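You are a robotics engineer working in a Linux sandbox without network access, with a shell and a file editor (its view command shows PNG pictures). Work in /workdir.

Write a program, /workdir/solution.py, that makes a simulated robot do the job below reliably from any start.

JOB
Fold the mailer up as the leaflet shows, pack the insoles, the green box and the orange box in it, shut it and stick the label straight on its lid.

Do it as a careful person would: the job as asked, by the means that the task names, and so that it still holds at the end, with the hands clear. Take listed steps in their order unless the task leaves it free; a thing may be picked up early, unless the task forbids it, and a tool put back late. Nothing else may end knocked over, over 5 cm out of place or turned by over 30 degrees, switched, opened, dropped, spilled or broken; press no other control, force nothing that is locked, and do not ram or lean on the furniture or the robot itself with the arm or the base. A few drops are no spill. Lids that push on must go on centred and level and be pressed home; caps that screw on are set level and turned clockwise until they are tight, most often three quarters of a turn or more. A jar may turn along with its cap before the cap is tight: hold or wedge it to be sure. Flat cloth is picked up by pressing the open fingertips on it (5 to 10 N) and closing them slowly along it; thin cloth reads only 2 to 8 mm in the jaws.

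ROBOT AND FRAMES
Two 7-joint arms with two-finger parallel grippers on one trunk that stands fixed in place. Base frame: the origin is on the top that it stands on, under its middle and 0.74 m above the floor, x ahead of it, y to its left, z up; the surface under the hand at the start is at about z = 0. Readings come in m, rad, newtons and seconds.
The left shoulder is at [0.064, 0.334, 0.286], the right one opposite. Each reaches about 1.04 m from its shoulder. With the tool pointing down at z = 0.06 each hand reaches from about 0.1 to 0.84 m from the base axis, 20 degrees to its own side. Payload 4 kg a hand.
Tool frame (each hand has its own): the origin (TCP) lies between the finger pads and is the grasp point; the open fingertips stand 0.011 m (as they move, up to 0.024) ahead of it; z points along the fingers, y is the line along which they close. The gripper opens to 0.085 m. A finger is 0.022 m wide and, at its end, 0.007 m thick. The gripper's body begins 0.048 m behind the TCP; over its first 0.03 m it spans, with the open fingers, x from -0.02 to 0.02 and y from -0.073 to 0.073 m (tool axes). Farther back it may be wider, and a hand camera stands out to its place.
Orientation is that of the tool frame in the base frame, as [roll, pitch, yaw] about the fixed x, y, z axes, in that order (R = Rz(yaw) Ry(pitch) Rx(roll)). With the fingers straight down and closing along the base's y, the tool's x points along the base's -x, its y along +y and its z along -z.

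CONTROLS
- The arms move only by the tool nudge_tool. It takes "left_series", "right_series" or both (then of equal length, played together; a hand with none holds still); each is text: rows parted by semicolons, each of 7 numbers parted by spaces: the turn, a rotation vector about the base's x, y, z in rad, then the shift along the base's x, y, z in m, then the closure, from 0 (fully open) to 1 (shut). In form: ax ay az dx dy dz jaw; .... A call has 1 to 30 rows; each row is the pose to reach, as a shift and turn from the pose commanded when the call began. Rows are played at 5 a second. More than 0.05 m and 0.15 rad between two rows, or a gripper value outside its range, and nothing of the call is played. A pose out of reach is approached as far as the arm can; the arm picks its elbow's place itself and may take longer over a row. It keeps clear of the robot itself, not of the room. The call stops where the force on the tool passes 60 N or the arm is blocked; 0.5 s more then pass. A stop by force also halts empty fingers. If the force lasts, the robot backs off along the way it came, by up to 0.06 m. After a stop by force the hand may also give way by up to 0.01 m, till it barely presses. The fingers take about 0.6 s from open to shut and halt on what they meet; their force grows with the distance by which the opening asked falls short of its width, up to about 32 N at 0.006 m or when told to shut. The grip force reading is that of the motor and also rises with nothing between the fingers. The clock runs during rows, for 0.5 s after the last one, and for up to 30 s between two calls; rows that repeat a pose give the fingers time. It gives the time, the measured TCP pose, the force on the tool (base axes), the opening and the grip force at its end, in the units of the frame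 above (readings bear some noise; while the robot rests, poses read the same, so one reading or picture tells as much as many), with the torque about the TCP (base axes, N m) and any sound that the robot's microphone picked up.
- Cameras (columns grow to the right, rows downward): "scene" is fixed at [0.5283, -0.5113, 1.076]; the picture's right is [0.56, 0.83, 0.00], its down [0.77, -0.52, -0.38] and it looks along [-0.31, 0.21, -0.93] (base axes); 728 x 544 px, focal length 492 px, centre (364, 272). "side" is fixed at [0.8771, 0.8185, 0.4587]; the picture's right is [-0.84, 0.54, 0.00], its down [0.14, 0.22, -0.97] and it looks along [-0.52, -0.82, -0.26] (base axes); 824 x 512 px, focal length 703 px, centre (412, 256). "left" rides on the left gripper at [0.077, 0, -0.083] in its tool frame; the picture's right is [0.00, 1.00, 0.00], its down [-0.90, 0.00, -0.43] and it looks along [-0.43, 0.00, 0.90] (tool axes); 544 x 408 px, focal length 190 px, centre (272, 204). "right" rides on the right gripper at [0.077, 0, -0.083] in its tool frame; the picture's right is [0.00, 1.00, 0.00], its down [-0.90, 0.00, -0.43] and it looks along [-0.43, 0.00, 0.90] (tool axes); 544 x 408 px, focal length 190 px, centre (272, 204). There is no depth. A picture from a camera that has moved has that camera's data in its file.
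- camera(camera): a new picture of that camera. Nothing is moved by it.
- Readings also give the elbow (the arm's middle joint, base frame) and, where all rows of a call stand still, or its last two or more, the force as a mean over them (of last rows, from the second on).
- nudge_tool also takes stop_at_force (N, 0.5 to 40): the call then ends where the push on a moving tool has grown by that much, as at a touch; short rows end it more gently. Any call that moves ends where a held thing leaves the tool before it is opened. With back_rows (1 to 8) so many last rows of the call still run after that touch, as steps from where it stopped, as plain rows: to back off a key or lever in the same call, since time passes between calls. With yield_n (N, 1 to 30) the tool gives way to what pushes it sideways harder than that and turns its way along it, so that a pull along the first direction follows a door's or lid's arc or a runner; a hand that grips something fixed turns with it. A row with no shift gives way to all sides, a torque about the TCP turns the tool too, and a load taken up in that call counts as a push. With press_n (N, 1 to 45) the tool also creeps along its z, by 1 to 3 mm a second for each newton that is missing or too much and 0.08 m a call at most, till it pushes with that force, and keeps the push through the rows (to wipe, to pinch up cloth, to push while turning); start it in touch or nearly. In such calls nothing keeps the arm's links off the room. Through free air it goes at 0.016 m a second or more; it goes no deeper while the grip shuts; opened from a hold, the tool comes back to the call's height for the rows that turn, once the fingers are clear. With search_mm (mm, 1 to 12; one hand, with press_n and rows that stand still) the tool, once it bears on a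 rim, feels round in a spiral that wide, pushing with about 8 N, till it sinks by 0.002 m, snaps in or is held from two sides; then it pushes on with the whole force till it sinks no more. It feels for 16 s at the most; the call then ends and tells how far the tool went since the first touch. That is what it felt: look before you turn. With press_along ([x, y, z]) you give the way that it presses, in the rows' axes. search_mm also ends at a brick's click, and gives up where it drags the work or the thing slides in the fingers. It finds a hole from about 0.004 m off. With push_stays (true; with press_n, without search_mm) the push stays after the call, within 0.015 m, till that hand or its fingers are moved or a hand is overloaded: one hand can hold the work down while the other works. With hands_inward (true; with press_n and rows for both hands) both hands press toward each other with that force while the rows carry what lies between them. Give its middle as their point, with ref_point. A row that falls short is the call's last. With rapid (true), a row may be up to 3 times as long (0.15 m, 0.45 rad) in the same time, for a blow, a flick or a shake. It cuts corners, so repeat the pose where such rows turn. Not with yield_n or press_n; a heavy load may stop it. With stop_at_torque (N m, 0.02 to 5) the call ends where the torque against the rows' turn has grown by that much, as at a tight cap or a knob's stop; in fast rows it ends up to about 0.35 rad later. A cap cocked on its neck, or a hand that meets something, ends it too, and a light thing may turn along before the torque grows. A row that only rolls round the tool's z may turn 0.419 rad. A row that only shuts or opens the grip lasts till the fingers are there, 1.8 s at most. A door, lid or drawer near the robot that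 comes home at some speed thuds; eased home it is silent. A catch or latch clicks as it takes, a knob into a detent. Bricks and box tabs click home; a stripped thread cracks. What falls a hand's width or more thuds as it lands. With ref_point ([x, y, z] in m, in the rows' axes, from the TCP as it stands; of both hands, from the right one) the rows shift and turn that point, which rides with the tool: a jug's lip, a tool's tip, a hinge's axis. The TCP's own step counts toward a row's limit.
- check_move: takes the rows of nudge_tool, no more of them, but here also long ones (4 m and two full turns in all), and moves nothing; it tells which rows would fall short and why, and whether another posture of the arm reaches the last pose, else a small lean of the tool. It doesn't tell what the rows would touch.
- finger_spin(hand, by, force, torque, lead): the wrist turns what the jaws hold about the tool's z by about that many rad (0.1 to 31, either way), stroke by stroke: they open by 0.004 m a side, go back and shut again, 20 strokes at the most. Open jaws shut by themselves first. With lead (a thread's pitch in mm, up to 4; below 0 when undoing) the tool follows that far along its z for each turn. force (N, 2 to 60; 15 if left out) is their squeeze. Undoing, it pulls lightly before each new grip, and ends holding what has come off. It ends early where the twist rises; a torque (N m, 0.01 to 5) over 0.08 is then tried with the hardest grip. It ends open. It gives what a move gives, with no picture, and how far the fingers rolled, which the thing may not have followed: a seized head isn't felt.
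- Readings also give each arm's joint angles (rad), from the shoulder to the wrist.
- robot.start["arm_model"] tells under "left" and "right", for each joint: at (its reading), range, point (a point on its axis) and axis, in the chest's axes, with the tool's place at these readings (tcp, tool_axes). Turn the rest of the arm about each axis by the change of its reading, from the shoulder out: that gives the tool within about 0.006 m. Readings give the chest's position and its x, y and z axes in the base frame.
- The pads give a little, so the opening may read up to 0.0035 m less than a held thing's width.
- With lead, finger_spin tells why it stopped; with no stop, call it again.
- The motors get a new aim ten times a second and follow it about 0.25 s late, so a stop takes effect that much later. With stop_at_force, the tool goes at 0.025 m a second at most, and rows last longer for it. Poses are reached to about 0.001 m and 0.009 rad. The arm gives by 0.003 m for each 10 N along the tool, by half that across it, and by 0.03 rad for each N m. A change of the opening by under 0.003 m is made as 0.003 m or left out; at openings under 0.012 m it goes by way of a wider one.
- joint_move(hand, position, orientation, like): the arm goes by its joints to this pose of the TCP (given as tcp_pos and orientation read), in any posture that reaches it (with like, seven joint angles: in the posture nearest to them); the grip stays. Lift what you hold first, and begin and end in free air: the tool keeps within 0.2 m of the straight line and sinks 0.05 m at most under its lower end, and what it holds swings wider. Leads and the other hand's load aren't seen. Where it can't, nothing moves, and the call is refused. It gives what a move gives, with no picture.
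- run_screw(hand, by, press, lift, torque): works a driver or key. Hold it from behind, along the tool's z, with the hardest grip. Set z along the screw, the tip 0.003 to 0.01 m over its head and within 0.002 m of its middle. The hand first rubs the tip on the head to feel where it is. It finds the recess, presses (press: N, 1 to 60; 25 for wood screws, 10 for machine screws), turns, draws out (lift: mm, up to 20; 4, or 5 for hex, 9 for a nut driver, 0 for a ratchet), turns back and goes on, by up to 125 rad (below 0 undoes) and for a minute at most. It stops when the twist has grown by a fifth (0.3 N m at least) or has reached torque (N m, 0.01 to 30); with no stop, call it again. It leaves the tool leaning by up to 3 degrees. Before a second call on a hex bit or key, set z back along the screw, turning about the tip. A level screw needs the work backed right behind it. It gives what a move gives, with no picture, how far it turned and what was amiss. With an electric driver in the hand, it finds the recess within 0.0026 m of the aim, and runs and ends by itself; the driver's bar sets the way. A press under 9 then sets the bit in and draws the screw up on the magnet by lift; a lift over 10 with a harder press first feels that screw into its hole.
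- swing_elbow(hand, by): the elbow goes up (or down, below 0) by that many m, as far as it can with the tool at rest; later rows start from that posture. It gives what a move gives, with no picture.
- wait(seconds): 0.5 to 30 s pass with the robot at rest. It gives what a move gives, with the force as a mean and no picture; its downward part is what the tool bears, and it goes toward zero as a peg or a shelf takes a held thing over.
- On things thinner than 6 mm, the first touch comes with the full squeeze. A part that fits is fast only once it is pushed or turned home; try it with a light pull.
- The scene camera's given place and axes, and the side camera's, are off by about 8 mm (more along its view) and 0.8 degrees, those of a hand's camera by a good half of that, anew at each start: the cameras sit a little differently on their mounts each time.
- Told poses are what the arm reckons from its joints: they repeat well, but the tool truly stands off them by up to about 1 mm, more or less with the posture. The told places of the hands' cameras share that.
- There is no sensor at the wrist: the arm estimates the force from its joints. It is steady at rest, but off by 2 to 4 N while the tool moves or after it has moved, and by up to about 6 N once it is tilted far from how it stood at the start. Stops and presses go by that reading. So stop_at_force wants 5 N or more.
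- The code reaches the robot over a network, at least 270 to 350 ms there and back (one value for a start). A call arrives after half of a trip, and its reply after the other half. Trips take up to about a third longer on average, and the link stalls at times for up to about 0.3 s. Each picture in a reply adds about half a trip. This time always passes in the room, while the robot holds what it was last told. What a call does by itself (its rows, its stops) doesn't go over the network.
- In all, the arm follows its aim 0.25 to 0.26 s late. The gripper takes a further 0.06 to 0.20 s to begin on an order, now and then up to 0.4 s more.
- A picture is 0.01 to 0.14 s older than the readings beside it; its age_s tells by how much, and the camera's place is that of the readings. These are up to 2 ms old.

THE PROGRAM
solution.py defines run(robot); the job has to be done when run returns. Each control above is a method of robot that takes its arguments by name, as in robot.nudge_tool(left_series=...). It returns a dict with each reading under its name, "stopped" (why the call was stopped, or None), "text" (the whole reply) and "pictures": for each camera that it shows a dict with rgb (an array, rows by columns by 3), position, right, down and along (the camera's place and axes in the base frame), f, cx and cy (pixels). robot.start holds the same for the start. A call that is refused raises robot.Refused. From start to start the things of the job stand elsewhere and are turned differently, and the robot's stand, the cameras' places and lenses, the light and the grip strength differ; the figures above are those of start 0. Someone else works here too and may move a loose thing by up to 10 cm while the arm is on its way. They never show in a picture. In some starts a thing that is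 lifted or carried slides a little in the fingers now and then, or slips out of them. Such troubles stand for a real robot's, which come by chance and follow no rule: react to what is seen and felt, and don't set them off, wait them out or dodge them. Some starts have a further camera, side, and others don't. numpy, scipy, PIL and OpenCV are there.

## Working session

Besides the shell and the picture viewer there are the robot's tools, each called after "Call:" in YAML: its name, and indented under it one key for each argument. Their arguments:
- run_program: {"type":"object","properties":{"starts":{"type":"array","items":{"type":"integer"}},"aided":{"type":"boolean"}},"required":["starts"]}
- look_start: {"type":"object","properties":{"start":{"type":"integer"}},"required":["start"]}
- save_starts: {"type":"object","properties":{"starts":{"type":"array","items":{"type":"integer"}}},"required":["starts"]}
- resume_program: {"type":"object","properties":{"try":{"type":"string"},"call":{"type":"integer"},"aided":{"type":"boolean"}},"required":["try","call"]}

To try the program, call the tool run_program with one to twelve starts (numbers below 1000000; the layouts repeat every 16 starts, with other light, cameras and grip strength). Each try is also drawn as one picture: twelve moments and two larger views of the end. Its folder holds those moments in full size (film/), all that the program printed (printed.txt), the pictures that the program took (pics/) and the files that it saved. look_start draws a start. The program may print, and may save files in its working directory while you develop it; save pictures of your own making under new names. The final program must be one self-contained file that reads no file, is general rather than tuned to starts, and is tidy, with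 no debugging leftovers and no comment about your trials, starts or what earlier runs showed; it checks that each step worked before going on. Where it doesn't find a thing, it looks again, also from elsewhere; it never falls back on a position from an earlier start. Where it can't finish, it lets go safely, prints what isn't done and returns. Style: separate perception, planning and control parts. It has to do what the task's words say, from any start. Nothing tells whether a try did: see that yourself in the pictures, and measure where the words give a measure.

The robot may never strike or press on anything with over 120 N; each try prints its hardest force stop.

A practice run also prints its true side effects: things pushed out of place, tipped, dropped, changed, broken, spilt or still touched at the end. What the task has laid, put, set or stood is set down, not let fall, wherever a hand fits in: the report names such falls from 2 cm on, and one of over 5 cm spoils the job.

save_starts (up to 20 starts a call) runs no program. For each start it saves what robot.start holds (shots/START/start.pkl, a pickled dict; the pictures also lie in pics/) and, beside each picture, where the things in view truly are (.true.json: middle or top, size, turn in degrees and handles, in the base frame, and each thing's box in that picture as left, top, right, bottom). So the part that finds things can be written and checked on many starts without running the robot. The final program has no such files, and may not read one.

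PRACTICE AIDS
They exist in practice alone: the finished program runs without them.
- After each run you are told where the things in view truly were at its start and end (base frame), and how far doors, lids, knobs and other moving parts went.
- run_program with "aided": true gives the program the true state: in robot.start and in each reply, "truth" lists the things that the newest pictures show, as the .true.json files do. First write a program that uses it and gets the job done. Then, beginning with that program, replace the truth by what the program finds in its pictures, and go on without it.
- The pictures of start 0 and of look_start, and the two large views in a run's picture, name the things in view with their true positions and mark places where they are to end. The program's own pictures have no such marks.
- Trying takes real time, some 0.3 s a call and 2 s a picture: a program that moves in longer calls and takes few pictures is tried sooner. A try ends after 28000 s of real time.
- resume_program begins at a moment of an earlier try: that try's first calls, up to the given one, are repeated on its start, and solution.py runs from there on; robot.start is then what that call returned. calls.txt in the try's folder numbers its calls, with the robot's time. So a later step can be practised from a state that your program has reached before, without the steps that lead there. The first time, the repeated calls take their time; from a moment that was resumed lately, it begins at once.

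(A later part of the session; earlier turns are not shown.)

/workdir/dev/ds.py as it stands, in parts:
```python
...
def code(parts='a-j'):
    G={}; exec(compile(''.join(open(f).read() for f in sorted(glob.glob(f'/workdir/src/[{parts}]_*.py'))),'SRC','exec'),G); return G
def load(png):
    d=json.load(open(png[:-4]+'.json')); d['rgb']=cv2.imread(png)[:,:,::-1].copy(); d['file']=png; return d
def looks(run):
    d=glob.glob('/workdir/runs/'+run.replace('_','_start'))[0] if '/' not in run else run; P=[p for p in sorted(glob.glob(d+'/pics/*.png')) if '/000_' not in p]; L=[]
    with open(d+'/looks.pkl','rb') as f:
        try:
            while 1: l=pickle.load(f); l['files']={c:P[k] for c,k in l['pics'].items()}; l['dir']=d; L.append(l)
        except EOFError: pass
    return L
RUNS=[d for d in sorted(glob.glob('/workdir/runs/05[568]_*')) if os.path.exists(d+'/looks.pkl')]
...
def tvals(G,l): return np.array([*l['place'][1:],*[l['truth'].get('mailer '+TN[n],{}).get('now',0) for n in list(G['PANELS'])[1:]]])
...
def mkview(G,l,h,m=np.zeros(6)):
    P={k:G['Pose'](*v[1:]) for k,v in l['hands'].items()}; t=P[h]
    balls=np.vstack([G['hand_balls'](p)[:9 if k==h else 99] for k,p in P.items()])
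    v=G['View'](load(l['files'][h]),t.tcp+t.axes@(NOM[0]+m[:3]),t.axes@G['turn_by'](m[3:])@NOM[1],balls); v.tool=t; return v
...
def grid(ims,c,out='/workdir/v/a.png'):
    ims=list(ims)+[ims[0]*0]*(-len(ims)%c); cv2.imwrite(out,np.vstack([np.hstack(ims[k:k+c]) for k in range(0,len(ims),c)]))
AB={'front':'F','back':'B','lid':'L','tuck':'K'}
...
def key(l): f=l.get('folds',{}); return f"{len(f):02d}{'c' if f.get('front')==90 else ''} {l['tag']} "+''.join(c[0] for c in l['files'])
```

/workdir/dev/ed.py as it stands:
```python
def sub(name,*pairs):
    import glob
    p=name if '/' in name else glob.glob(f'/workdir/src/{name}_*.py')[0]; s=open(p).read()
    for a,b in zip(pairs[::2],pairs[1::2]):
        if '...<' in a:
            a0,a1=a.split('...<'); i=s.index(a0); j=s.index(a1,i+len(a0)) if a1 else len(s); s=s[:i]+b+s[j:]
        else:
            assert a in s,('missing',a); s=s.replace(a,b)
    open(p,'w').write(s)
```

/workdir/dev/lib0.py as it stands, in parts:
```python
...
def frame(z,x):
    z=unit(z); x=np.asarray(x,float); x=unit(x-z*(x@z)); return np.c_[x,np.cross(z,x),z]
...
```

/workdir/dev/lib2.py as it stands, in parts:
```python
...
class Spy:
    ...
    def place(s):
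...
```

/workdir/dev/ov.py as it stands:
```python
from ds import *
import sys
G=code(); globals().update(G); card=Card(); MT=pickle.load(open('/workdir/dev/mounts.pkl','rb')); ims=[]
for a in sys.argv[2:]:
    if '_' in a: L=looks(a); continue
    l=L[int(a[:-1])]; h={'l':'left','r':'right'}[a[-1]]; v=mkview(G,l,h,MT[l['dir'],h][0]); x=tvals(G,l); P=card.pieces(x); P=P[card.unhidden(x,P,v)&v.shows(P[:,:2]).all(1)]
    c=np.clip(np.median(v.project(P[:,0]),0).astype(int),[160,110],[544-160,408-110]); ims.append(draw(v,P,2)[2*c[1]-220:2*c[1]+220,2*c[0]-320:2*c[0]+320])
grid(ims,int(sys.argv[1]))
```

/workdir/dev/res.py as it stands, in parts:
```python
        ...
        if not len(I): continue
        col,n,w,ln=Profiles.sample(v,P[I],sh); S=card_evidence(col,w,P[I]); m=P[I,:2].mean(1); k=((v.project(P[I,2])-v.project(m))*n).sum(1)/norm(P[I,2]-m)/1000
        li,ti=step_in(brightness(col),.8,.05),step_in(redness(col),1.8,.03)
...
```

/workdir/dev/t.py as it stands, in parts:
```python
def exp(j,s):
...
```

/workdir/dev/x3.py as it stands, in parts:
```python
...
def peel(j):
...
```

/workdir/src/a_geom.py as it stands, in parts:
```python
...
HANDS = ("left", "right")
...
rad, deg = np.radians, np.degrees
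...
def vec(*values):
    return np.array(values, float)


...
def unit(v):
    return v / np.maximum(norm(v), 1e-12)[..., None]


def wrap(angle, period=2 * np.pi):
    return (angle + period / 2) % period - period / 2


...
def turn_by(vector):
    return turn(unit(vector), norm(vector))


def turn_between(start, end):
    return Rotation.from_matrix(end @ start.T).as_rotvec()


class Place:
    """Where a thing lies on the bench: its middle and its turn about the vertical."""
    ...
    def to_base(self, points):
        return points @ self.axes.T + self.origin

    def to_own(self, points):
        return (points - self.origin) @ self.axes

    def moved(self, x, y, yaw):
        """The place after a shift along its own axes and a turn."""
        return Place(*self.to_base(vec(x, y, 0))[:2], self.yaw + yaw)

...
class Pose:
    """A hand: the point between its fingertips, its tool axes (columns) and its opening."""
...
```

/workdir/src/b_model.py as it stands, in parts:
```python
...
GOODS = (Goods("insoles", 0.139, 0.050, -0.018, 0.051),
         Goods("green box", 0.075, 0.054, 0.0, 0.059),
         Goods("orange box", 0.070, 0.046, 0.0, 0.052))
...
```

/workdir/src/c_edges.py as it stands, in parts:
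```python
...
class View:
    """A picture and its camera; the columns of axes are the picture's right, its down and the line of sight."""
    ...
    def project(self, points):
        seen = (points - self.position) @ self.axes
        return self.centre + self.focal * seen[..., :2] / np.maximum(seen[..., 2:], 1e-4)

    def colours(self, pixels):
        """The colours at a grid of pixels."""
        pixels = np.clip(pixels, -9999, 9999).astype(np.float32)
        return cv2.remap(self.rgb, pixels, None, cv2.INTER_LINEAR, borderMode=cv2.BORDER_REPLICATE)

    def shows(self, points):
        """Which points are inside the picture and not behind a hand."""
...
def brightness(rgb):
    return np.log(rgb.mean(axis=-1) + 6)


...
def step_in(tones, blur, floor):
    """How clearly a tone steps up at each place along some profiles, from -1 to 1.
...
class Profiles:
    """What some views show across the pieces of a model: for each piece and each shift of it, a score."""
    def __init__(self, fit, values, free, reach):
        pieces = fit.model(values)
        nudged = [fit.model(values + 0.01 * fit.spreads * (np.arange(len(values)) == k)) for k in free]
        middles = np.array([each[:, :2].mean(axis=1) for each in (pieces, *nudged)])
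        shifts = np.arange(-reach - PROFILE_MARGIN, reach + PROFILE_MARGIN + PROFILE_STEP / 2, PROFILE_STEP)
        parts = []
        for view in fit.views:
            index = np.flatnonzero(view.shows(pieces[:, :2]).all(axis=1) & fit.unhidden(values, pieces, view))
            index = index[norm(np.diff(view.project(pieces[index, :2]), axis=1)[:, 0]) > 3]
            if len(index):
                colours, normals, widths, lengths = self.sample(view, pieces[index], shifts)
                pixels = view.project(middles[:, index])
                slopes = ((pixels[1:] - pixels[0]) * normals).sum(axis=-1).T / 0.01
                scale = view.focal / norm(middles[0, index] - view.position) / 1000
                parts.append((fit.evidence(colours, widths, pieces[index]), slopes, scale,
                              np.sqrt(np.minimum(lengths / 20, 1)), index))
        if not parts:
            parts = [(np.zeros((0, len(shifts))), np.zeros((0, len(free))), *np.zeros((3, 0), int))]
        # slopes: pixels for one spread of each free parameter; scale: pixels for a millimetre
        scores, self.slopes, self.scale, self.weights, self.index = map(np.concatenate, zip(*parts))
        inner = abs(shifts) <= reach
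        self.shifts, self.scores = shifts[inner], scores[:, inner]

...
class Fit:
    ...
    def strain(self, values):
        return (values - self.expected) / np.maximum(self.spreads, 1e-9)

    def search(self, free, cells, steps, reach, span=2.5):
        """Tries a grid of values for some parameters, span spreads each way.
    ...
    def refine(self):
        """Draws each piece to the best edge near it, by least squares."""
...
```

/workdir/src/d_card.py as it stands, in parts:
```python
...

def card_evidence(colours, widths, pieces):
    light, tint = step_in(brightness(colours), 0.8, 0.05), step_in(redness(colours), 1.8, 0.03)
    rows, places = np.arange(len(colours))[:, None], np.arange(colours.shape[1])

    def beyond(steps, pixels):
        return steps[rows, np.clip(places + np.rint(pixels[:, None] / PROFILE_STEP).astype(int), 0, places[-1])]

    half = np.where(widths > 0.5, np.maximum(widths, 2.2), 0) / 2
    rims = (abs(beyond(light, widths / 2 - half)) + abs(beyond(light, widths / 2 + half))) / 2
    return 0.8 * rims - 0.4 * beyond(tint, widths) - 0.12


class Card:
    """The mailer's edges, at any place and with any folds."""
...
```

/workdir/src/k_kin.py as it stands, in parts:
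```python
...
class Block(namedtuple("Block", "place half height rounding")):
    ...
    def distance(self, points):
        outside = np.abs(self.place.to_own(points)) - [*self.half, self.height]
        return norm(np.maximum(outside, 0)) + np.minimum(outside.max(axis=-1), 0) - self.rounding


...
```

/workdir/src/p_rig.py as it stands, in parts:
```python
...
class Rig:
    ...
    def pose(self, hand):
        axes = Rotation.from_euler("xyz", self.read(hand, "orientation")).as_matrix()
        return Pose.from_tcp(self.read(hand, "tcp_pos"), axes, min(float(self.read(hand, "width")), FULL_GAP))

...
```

```bash
cd /workdir && cat > src/cc_mount.py <<'EOF'
EOF
rm src/cc_mount.py; mv src/d_card.py src/e_card.py; cat > src/d_mount.py <<'EOF'


# ======================================================================================================
# Perception: where the hand cameras sit
# ======================================================================================================

# Straight stretches of one half of the open gripper's outline, as its camera sees it: mm in the tool frame.
GRIPPER_OUTLINE = np.reshape([
    (14.1, -69.5, -58.4, 14.0, -71.8, -42.0), (9.2, -65.6, -34.9, 9.3, -59.6, -32.8),
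    (9.0, -54.4, -21.7, 9.0, -54.3, -3.7), (11.7, -47.8, 6.9, 11.4, -41.9, 6.9),
    (9.1, -41.0, 7.4, -9.9, -42.3, 9.7), (-8.4, -41.6, 7.9, -8.4, -41.5, -23.7),
    (18.6, -29.5, -48.9, 18.6, -25.3, -53.9), (12.3, -13.2, -49.4, 12.2, -7.6, -49.4),
    (12.4, -5.6, -50.0, 12.4, -0.3, -51.4), (19.2, -29.6, -66.5, 19.1, -38.2, -56.4),
    (-8.2, -59.8, -40.7, -10.0, -58.9, -56.8)], (-1, 2, 3)) / 1000


def find_mount(pictures, pose):
    """A hand camera's position and axes in the tool frame, from the open gripper in some of its pictures.
    The last picture was taken at the given pose."""
    told = View(pictures[-1])
    position, axes = (told.position - pose.tcp) @ pose.axes, pose.axes.T @ told.axes
    ends = np.concatenate([GRIPPER_OUTLINE, GRIPPER_OUTLINE[:, ::-1] * [1, -1, 1]])
    pieces = np.array([(a, b, (a + b) / 2 + 0.001 * unit(np.cross(b - a, a - position)), (a + b) / 2) for a, b in ends])
    fit = Fit([View(picture, position, axes) for picture in pictures],
              lambda values: (pieces - position - values[:3]) @ turn_by(values[3:]) + position,
              lambda colours, _: step_in(brightness(colours), 1.0, 0.25), np.zeros(6), [0.0065] * 3 + [0.005] * 3)
    fit.search([0, 1, 2], 3, 17, 45)
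    fit.refine(roughness=0, sharpness=0.3)
    return (position + fit.values[:3], turn_by(fit.values[3:]) @ axes), fit.support
EOF
PYTHONPATH=dev python3 - <<'EOF'
from ed import sub
sub('c','fit.evidence(colours, widths, pieces[index])','fit.evidence(colours, widths)','    def refine(self):...<        self.doubts[free]','''    def refine(self, roughness=0.7, sharpness=1.0):
        """Draws each piece to the best edge near it, by least squares.
        roughness is the model's own error in mm; sharpness below 1 trusts the edges more."""
        free = np.flatnonzero(self.spreads)
        for windows in ((3, 2.5, 2, 1.5), (2, 1.5, 1.2), (1.5, 1.2, 1, 1)):
            seen, change = Profiles(self, self.values, free, 7), np.zeros(len(free))
            error = np.hypot(0.6, roughness * seen.scale)
            for window in windows:
                misses = seen.shifts - (seen.slopes @ change)[:, None]
                near = np.exp(-0.5 * (misses / (window * error[:, None])) ** 2)
                rated = seen.scores * near ** 0.2
                best = np.arange(len(misses)), rated.argmax(axis=1)
                summit = np.exp(12 * rated) * (abs(misses - misses[best][:, None]) < 1.1)
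                sure = np.maximum(seen.scores[best], 0) * near[best]
                pull = seen.slopes.T * sure * seen.weights / (sharpness * error) ** 2
                stiffness = pull @ seen.slopes + np.eye(len(free))
                force = pull @ ((summit * misses).sum(axis=1) / summit.sum(axis=1))
                change += np.linalg.solve(stiffness, force - self.strain(self.values)[free] - change)
            self.values[free] += change * self.spreads[free]
''')
sub('e','colours, widths, pieces)','colours, widths)'); sub('dev/res.py','col,w,P[I])','col,w)')
EOF
cd dev; cat > tm.py <<'EOF'
from ds import *
import time
G=code(); globals().update(G); M1=pickle.load(open('mounts.pkl','rb')); M2=pickle.load(open('mounts2.pkl','rb')); np.set_printoptions(precision=2,suppress=True,linewidth=220); E=[]; S=[]; out={}; t=time.time()
for r,h in M1:
    l=looks(r)[0]; (p,A),s=find_mount([load(f'{r}/pics/000_{h}.png'),load(l['files'][h])],Pose(*l['hands'][h][1:])); m=np.r_[p-NOM[0],turn_between(NOM[1],A)]; out[r,h]=(m,None); S.append(s)
    d=m-M1[r,h][0]; q=np.array([-.03,0,.17]); E.append([*(m-M2[r,h][0]),*(d[:3]+np.cross(d[3:],q))])
E=np.array(E)*1000; print(E.std(0),E.mean(0),abs(E).max(0),np.sort(S),(time.time()-t)/len(S),sep='\n'); pickle.dump(out,open('mounts3.pkl','wb'))
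EOF
python3 tm.py
```

```text
[0.13 0.16 0.1  0.89 1.93 1.06 0.44 0.26 0.29]
[ 0.02 -0.05  0.05 -0.17  0.29 -0.42  0.16 -0.02 -0.08]
[0.42 0.61 0.25 2.6  4.64 4.   1.16 0.78 0.78]
[0.64 0.69 0.7  0.71 0.74 0.75 0.75 0.76 0.76 0.77 0.77 0.78 0.79 0.79 0.8  0.8  0.8  0.81 0.82 0.82 0.82 0.82 0.82 0.83 0.83 0.83 0.83 0.83 0.84 0.85 0.85 0.86 0.86 0.86 0.87 0.87 0.88 0.89 0.89 0.89 0.91 0.91]
0.16311262335096086
```

```bash
cd /workdir && cat >> src/e_card.py <<'EOF'

    def fit(self, views, place, folds, fresh=(), cells=1):
        """Fits the mailer near a place, within about 12 mm and 6 degrees for each cell.
        The fresh folds may be far from the given angles."""
        spreads = [8 if name in fresh else 2.5 * (name in folds) for name in self.names[1:]]
        fit = Fit(views, self.pieces, card_evidence,
                  [*place.origin[:2], place.yaw, *[folds.get(name, 0) for name in self.names[1:]]],
                  [0.005 * cells, 0.005 * cells, 0.04 * cells, *spreads], self.unhidden)
        fit.search([0, 1, 2], cells, 17, 40)
        for k, name in enumerate(self.names[1:], 3):
            if name in fresh:
                fit.search([k], 5, 9, 20, span=3)
        fit.refine()
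        return fit
EOF
cd dev; cat > tt.py <<'EOF'
from ds import *
import time,sys; from multiprocessing import Pool
G=code(); globals().update(G); MT=pickle.load(open('mounts3.pkl','rb')); np.set_printoptions(precision=1,suppress=True,linewidth=220); card=Card(); cv2.setNumThreads(1)
def one(r):
    R=[]; rng=np.random.default_rng(int(r[-2:])); last=np.zeros(19)
    for k,l in enumerate(looks(r)):
        if l['kind']!='mailer': continue
        V=[mkview(G,l,h,MT[r,h][0]) for h in l['files']]; x=tvals(G,l); T=Place(*x[:3]); fresh=[n for n,a,b in zip(card.names[1:],x[3:],last[3:]) if abs(a-b)>8]; last=x
        folds={n:a+rng.normal()*(6 if n in fresh else 1.5) for n,a in zip(card.names[1:],x[3:]) if abs(a)>1.5 or n=='lid' and x[4]>9}
        f=card.fit(V,T.moved(*rng.uniform(-1,1,3)*[.008,.008,.05]),folds,fresh); e=[*T.to_own(vec(*f.values[:2],0))[:2]*1000,deg(wrap(f.values[2]-x[2]))]
        a=rng.uniform(0,6.3); g=card.fit(V,T.moved(*vec(np.cos(a),np.sin(a))*rng.uniform(.025,.06),rng.normal()*.1),folds,fresh)
        R.append((key(l),r[-11:],k,e,f.support,g.support if Place(*g.values[:3]).distance(T)>.005 else 0,f.doubts[:3]*[1e3,1e3,57],{AB[n]:(f.values-x)[3+i] for i,n in enumerate(card.names[1:]) if n in fresh}))
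    return R
if __name__=='__main__':
    t=time.time()
    with Pool(2) as p: R=sum(p.map(one,[r for r in RUNS if (r,'left') in MT],1),[])
    print(len(R),time.time()-t); D={}
    for r in R: D.setdefault(r[0],[]).append(r)
    for k,v in sorted(D.items(),key=lambda kv:(kv[0][:2],np.mean([r[2] for r in kv[1]]))):
        if len(v)<4: continue
        e=np.array([r[3] for r in v]); F={}
        for r in v:
            for n,d in r[7].items(): F.setdefault(n,[]).append(abs(d))
        print(k[:34].ljust(34),len(v),'max',abs(e).max(0),'d',np.max([r[6] for r in v],0),'sup %.2f %.2f / %.2f'%(np.median([r[4] for r in v]),min(r[4] for r in v),max(r[5] for r in v)),*['%s%.0f'%(n,max(d)) for n,d in F.items() if len(d)>3],*[f'{r[1][:3]}_{r[1][-2:]}:{r[2]}' for r in v if max(map(abs,r[3]))>3][:3])
EOF
export OMP_NUM_THREADS=1 OPENBLAS_NUM_THREADS=1; python3 tt.py
```

```text
486 44.805944204330444
00 lift_edge:worker_comes lr       21 max [0.8 1.  0.2] d [0.2 0.2 0.1] sup 0.51 0.44 / 0.26
00 hold:hold r                     18 max [1.3 1.2 0.3] d [0.3 0.4 0.1] sup 0.59 0.50 / 0.26
01 bring:comes lr                  21 max [1.6 1.3 0.3] d [0.3 0.3 0.1] sup 0.49 0.38 / 0.32 F3 Ef+2 Ef-2
01 bring:release lr                21 max [1.1 1.1 0.2] d [0.2 0.3 0.1] sup 0.53 0.46 / 0.26
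01 lift_edge:worker_comes lr       21 max [1.2 0.9 0.2] d [0.2 0.4 0.1] sup 0.58 0.53 / 0.16
01 hold:hold l                     21 max [1.2 1.  0.2] d [0.2 0.4 0.1] sup 0.68 0.47 / 0.16
02 fold_back:holder_comes lr       21 max [1.  1.1 0.3] d [0.2 0.3 0.1] sup 0.58 0.48 / 0.22 K5
03 step_aside lr                   15 max [0.9 1.  0.2] d [0.3 0.2 0.1] sup 0.59 0.52 / 0.29 B1 Eb-2
03 bring:comes lr                  6 max [0.7 0.8 0.5] d [0.3 0.3 0.1] sup 0.59 0.57 / 0.34 Eb+1
03 lift_edge:worker_comes lr       21 max [1.1 1.6 0.7] d [0.8 0.3 0.3] sup 0.56 0.46 / 0.36 F3 B1 Eb+2 Eb-7
03 bring:release lr                6 max [1.  1.  0.3] d [0.3 0.3 0.1] sup 0.57 0.53 / 0.36
03 hold:hold l                     21 max [1.3 1.6 0.6] d [1.1 0.5 0.4] sup 0.53 0.46 / 0.20
04 fold_side lr                    21 max [1.1 0.9 0.3] d [0.2 0.2 0.1] sup 0.59 0.53 / 0.27 I+3
04c fold_side:roll.looks l         18 max [10.2  9.   0.3] d [0.5 0.5 0.2] sup 0.59 0.33 / 0.35 F22 055_31:11 056_47:14
06c fold_side:roll.looks l         18 max [1.2 1.3 1.3] d [0.5 0.4 0.2] sup 0.56 0.30 / 0.28 Ef+3 Eb+16 W+4
08c fold_side:roll.looks l         9 max [1.4 2.  0.5] d [0.6 0.5 0.2] sup 0.57 0.49 / 0.36 O+8 T+6 I+15
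08c step_aside lr                  9 max [0.6 2.  0.2] d [0.4 0.3 0.1] sup 0.63 0.56 / 0.33
08c lift_edge:worker_comes lr      9 max [0.6 1.3 0.6] d [0.8 0.3 0.3] sup 0.57 0.54 / 0.17
08c hold:hold r                    9 max [0.8 1.6 0.6] d [1.1 0.4 0.4] sup 0.59 0.49 / 0.27
09c fold_side lr                   9 max [0.3 1.1 0.2] d [0.3 0.3 0.1] sup 0.58 0.52 / 0.33 I-2
09c fold_side:roll.looks r         9 max [0.8 1.9 0.4] d [0.5 0.3 0.2] sup 0.60 0.57 / 0.25
11c fold_side:roll.looks r         9 max [1.1 1.3 0.3] d [0.5 0.3 0.2] sup 0.60 0.53 / 0.23 Ef-3 Eb-1
13c fold_side:roll.looks r         8 max [1.1 2.  0.6] d [0.7 0.5 0.2] sup 0.58 0.50 / 0.39 O-8 T-5 I-10
14c step_aside lr                  8 max [1.2 1.3 0.5] d [0.4 0.3 0.1] sup 0.58 0.49 / 0.23 L1
14c pack r                         48 max [ 6.4 11.1  2.8] d [1.4 1.6 0.4] sup 0.56 0.35 / 0.35 056_47:35 058_48:25 058_48:26
14c fold_flaps:wall.comes l        8 max [2.9 1.5 1.2] d [0.4 0.4 0.2] sup 0.58 0.52 / 0.30
14c fold_flaps lr                  8 max [2.8 1.5 1.2] d [0.3 0.3 0.2] sup 0.58 0.44 / 0.36
14c fold_flaps:wing.comes lr       7 max [0.4 0.9 0.5] d [0.2 0.2 0.1] sup 0.66 0.62 / 0.36 L2 K4 W-2
15c step_aside lr                  7 max [0.8 1.  0.3] d [0.3 0.3 0.1] sup 0.59 0.53 / 0.31 W-4
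15c fold_flaps:wall.comes r        7 max [1.2 1.4 0.6] d [0.3 0.4 0.2] sup 0.63 0.56 / 0.31
15c fold_flaps:wing.comes lr       7 max [0.9 0.7 0.6] d [0.3 0.2 0.1] sup 0.63 0.58 / 0.29
16c step_aside lr                  7 max [1.3 1.  0.6] d [0.3 0.3 0.2] sup 0.54 0.52 / 0.36 W+20
16c shut:ready lr                  7 max [1.2 0.5 0.5] d [0.4 0.4 0.2] sup 0.64 0.60 / 0.29
16c hold:hold lr                   7 max [0.5 0.4 0.5] d [0.5 0.4 0.3] sup 0.61 0.47 / 0.20
16c shut lr                        7 max [1.2 3.2 0.5] d [0.4 0.3 0.2] sup 0.60 0.59 / 0.25 L4 K8 058_52:44
16c stick_label:other_looks r      7 max [6.4 2.8 0.4] d [0.4 0.4 0.2] sup 0.55 0.47 / 0.40 056_47:50
16c stick_label:inspect lr         7 max [2.8 1.1 0.8] d [0.3 0.4 0.1] sup 0.54 0.50 / 0.37 L8 K11
```

```bash
cd /workdir/dev && sed -i 's/mounts.pkl/mounts3.pkl/' ov.py && python3 ov.py 3 058_48 25r 26r 056_47 35r 14l 50r 058_52 44l; python3 - <<'EOF'
from ds import *
for r,k in(('058_48',25),('056_47',35),('056_47',14),('056_47',50),('058_52',44)): m=looks(r)[k]['truth']['mailer']; print(m['tilt'],m['centre'])
EOF
```

```text
0 [0.252, -0.157, 0.002]
0 [0.251, -0.157, 0.002]
3 [0.262, -0.188, 0.004]
0 [0.259, -0.144, 0.002]
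0 [0.251, -0.148, 0.002]
```

View /workdir/v/a.png

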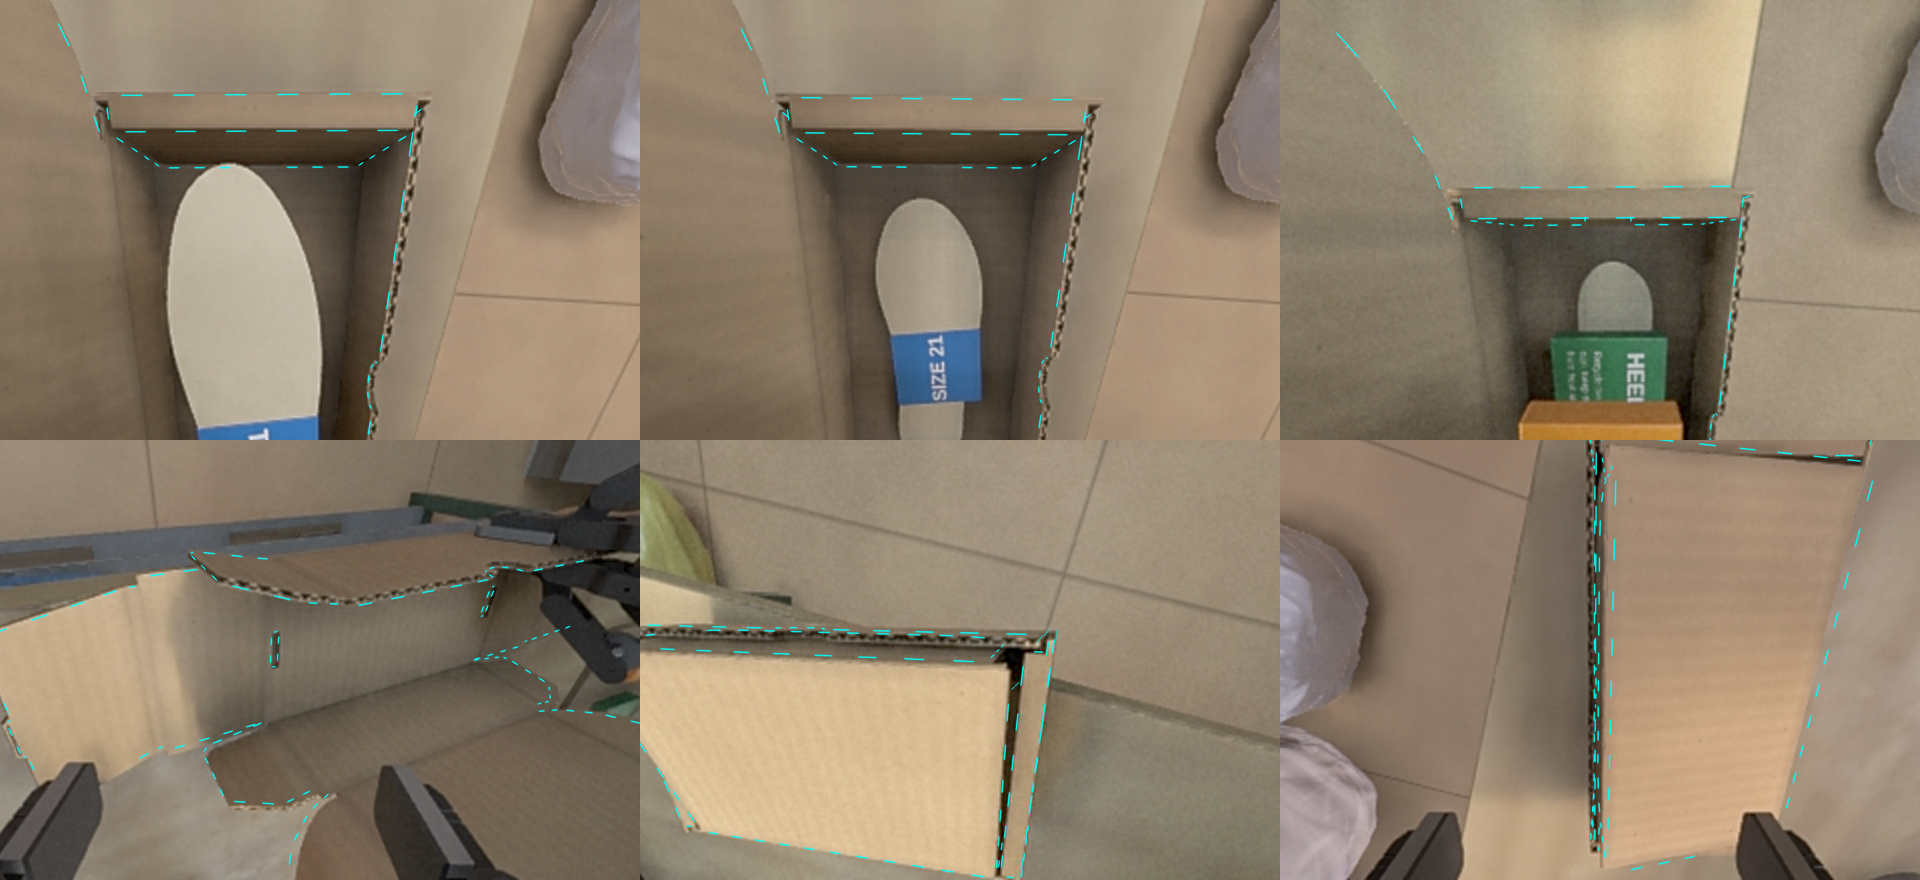

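```bash
cd /workdir && PYTHONPATH=dev python3 - <<'EOF'
from ed import sub
sub('c','''        self.score, self.values = max(options, key=lambda option: option[0])
''','''        options = [values for _, values in sorted(options, key=lambda option: -option[0])]
        self.values = options[0].copy()
        return options

    def begun_at(self, values):
        fit = copy.copy(self)
        fit.values, fit.doubts = values.copy(), self.doubts.copy()
        return fit
''','"""Tries a grid of values for some parameters, span spreads each way.','"""Tries a grid of values for some parameters, span spreads each way, and returns them best first.')
sub('a','import itertools','import copy\nimport itertools')
sub('e','middle - 0.001 * Z, middle]) + height * Z)','middle + height / 2 * Z, middle]) + height * Z)','rim = middle + 1.2 * up','rim = pieces[:, 2] + 1.2 * up',
'    def fit(self...<','''    def fit(self, views, place, folds, fresh=(), widely=False):
        """Fits the mailer within about 12 mm of a place, or widely around it.
        The fresh folds may be far from the given angles."""
        names = self.names[1:]
        spreads = (0.045, 0.045, 0.25) if widely else (0.005, 0.005, 0.035)
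        rough = Fit(views, self.pieces, card_evidence, [*place.origin[:2], place.yaw, *(folds.get(n, 0) for n in names)],
                    [*spreads, *(8 if name in fresh else 2.5 * (name in folds) for name in names)], self.unhidden)
        fits = [rough.begun_at(values) for values in rough.search([0, 1, 2], *((8, 13, 40) if widely else (2, 9, 24)))[:4]]
        for fit in fits:
            for k, name in enumerate(names, 3):
                if name in fresh:
                    fit.search([k], 5, 9, 20, span=3)
            fit.refine()
        return max(fits, key=lambda fit: fit.score)
''')
EOF
cd dev; export OMP_NUM_THREADS=1 OPENBLAS_NUM_THREADS=1; python3 tt.py | awk '{m=0; s=$0; sub(/.*max \[/,"",s); sub(/\].*/,"",s); n=split(s,a," "); for(i=1;i<=n;i++) if(a[i]>m) m=a[i]; if (m>1.7) print}'
```

```text
486 173.3645453453064
03 hold:hold l                     21 max [1.3 2.  0.8] d [0.9 0.5 0.4] sup 0.55 0.49 / 0.23
04c fold_side:roll.looks l         18 max [10.5  9.3  0.4] d [0.4 0.5 0.2] sup 0.59 0.34 / 0.37 F19 055_31:11
06c fold_side:roll.looks l         18 max [1.  4.1 0.4] d [0.4 0.4 0.2] sup 0.58 0.27 / 0.33 Ef+5 Eb+4 W+5 055_31:12
08c fold_side:roll.looks l         9 max [1.4 1.8 0.3] d [0.4 0.4 0.2] sup 0.62 0.57 / 0.29 O+1 T+7 I+12
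08c step_aside lr                  9 max [0.6 2.1 0.2] d [0.3 0.2 0.1] sup 0.63 0.55 / 0.33
14c pack r                         48 max [6.5 5.6 0.7] d [0.5 1.4 0.3] sup 0.53 0.41 / 0.34 056_47:35 058_48:26 058_48:33
14c fold_flaps:wall.comes l        8 max [3.2 1.3 1. ] d [0.3 0.4 0.2] sup 0.58 0.50 / 0.33 055_25:34
14c fold_flaps lr                  8 max [1.9 1.2 0.6] d [0.3 0.3 0.1] sup 0.58 0.49 / 0.44
16c shut lr                        7 max [1.3 2.6 0.4] d [0.3 0.3 0.2] sup 0.58 0.52 / 0.28 L5 K6
16c stick_label:other_looks r      7 max [2.7 3.  0.5] d [0.4 0.4 0.1] sup 0.61 0.53 / 0.42
16c stick_label:inspect lr         7 max [9.7 0.9 0.7] d [0.2 0.3 0.1] sup 0.57 0.48 / 0.38 L8 K7 058_53:53
```

```bash
cd /workdir/dev && cat > /tmp/c.py <<'EOF'
import sys; sys.path.insert(0,'/workdir/dev')
from ds import *
G=code(); globals().update(G); MT=pickle.load(open('mounts3.pkl','rb')); ims=[]
xs,ys=np.meshgrid(np.arange(.45,-.15,-.004),np.arange(.35,-.85,-.004),indexing='ij'); P=np.dstack([xs,ys,xs*0+.003])
for r in RUNS[2:]:
    if r[-2:] in('19','23','36','37','39','43','22'): continue
    l=looks(r)[0]; V=[mkview(G,l,h,MT[r,h][0]) for h in HANDS]+[View(load(l['files']['scene']))]
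    for v in V:
        c=v.colours(v.project(P)); c[~v.shows(P)]*=.3; im=np.uint8(255*(c[...,::-1]/255)**.75).copy(); cv2.putText(im,r[-2:],(2,12),0,.5,(0,255,255)); ims.append(im)
grid(ims,6)
EOF
python3 /tmp/c.py
```

```text
(no output)
```

View /workdir/v/a.png

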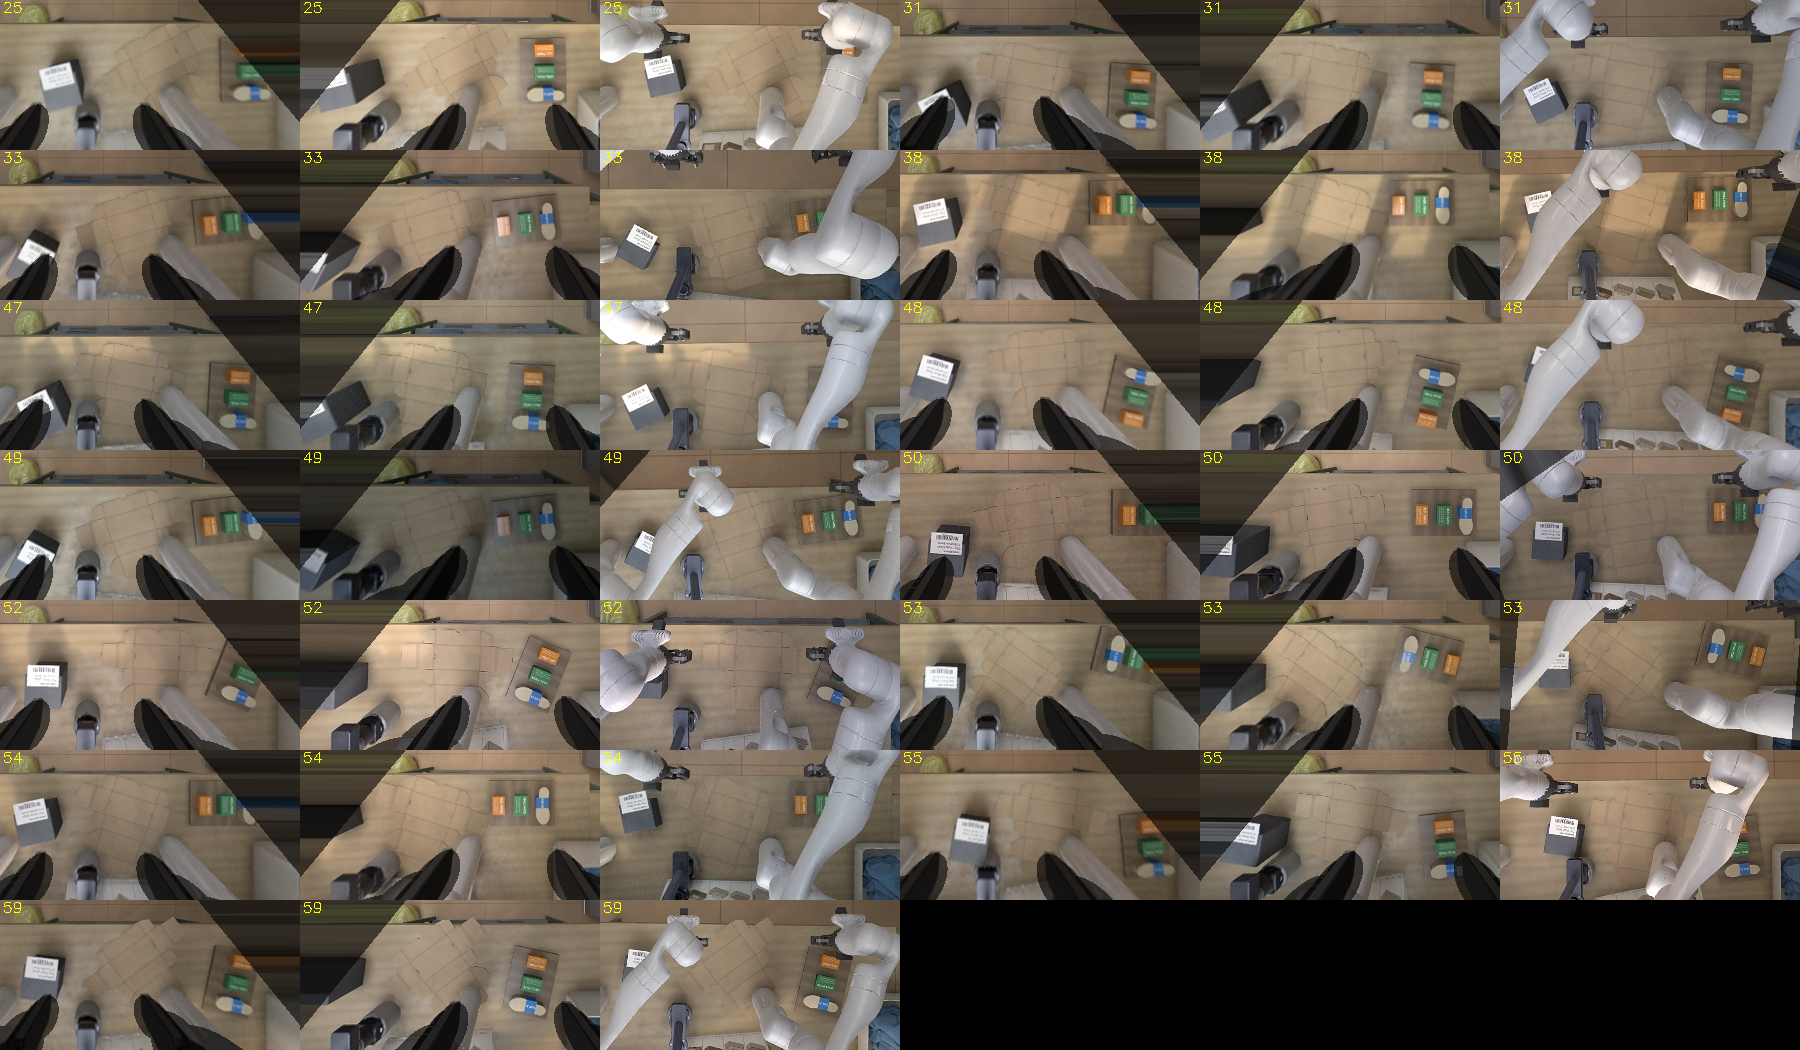

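```bash
cd /workdir/dev && cat > /tmp/c.py <<'EOF'
import sys; sys.path.insert(0,'/workdir/dev')
from ds import *
G=code(); globals().update(G); MT=pickle.load(open('mounts3.pkl','rb')); ims=[]
xs,ys=np.meshgrid(np.arange(-.08,.08,.00025),np.arange(.05,-.05,-.00025))
for kind,z,tag in(('insoles',.025,'pack'),('green box',.025,'pack'),('label',.0755,'stick_label:peel.ready')):
    A=[]
    for r in RUNS:
        for l in [l for l in looks(r) if l['kind']==kind and l['tag']==tag][:1]:
            h=list(l['files'])[0]; v=mkview(G,l,h,MT[r,h][0]); t=l['truth'][kind]; A.append(v.colours(v.project(Place(*t['centre'][:2],rad(t['yaw'])).to_base(np.dstack([xs,ys,xs*0+z])))))
    im=np.uint8(np.mean(A,0)[...,::-1]).copy()
    for x in range(0,640,40):
        cv2.putText(im,str(x//4-80),(x,12),0,.4,(0,255,255))
        for y in range(0,400,40): cv2.circle(im,(x,y),1,(0,0,255),-1)
    ims.append(im)
L=looks('058_53'); ims+=[cv2.resize(cv2.imread(list(L[k]['files'].values())[-1])[:340],(640,400)) for k in(45,46,47,50,52,53)]
grid(ims,3)
EOF
python3 /tmp/c.py
```

```text
(no output)
```

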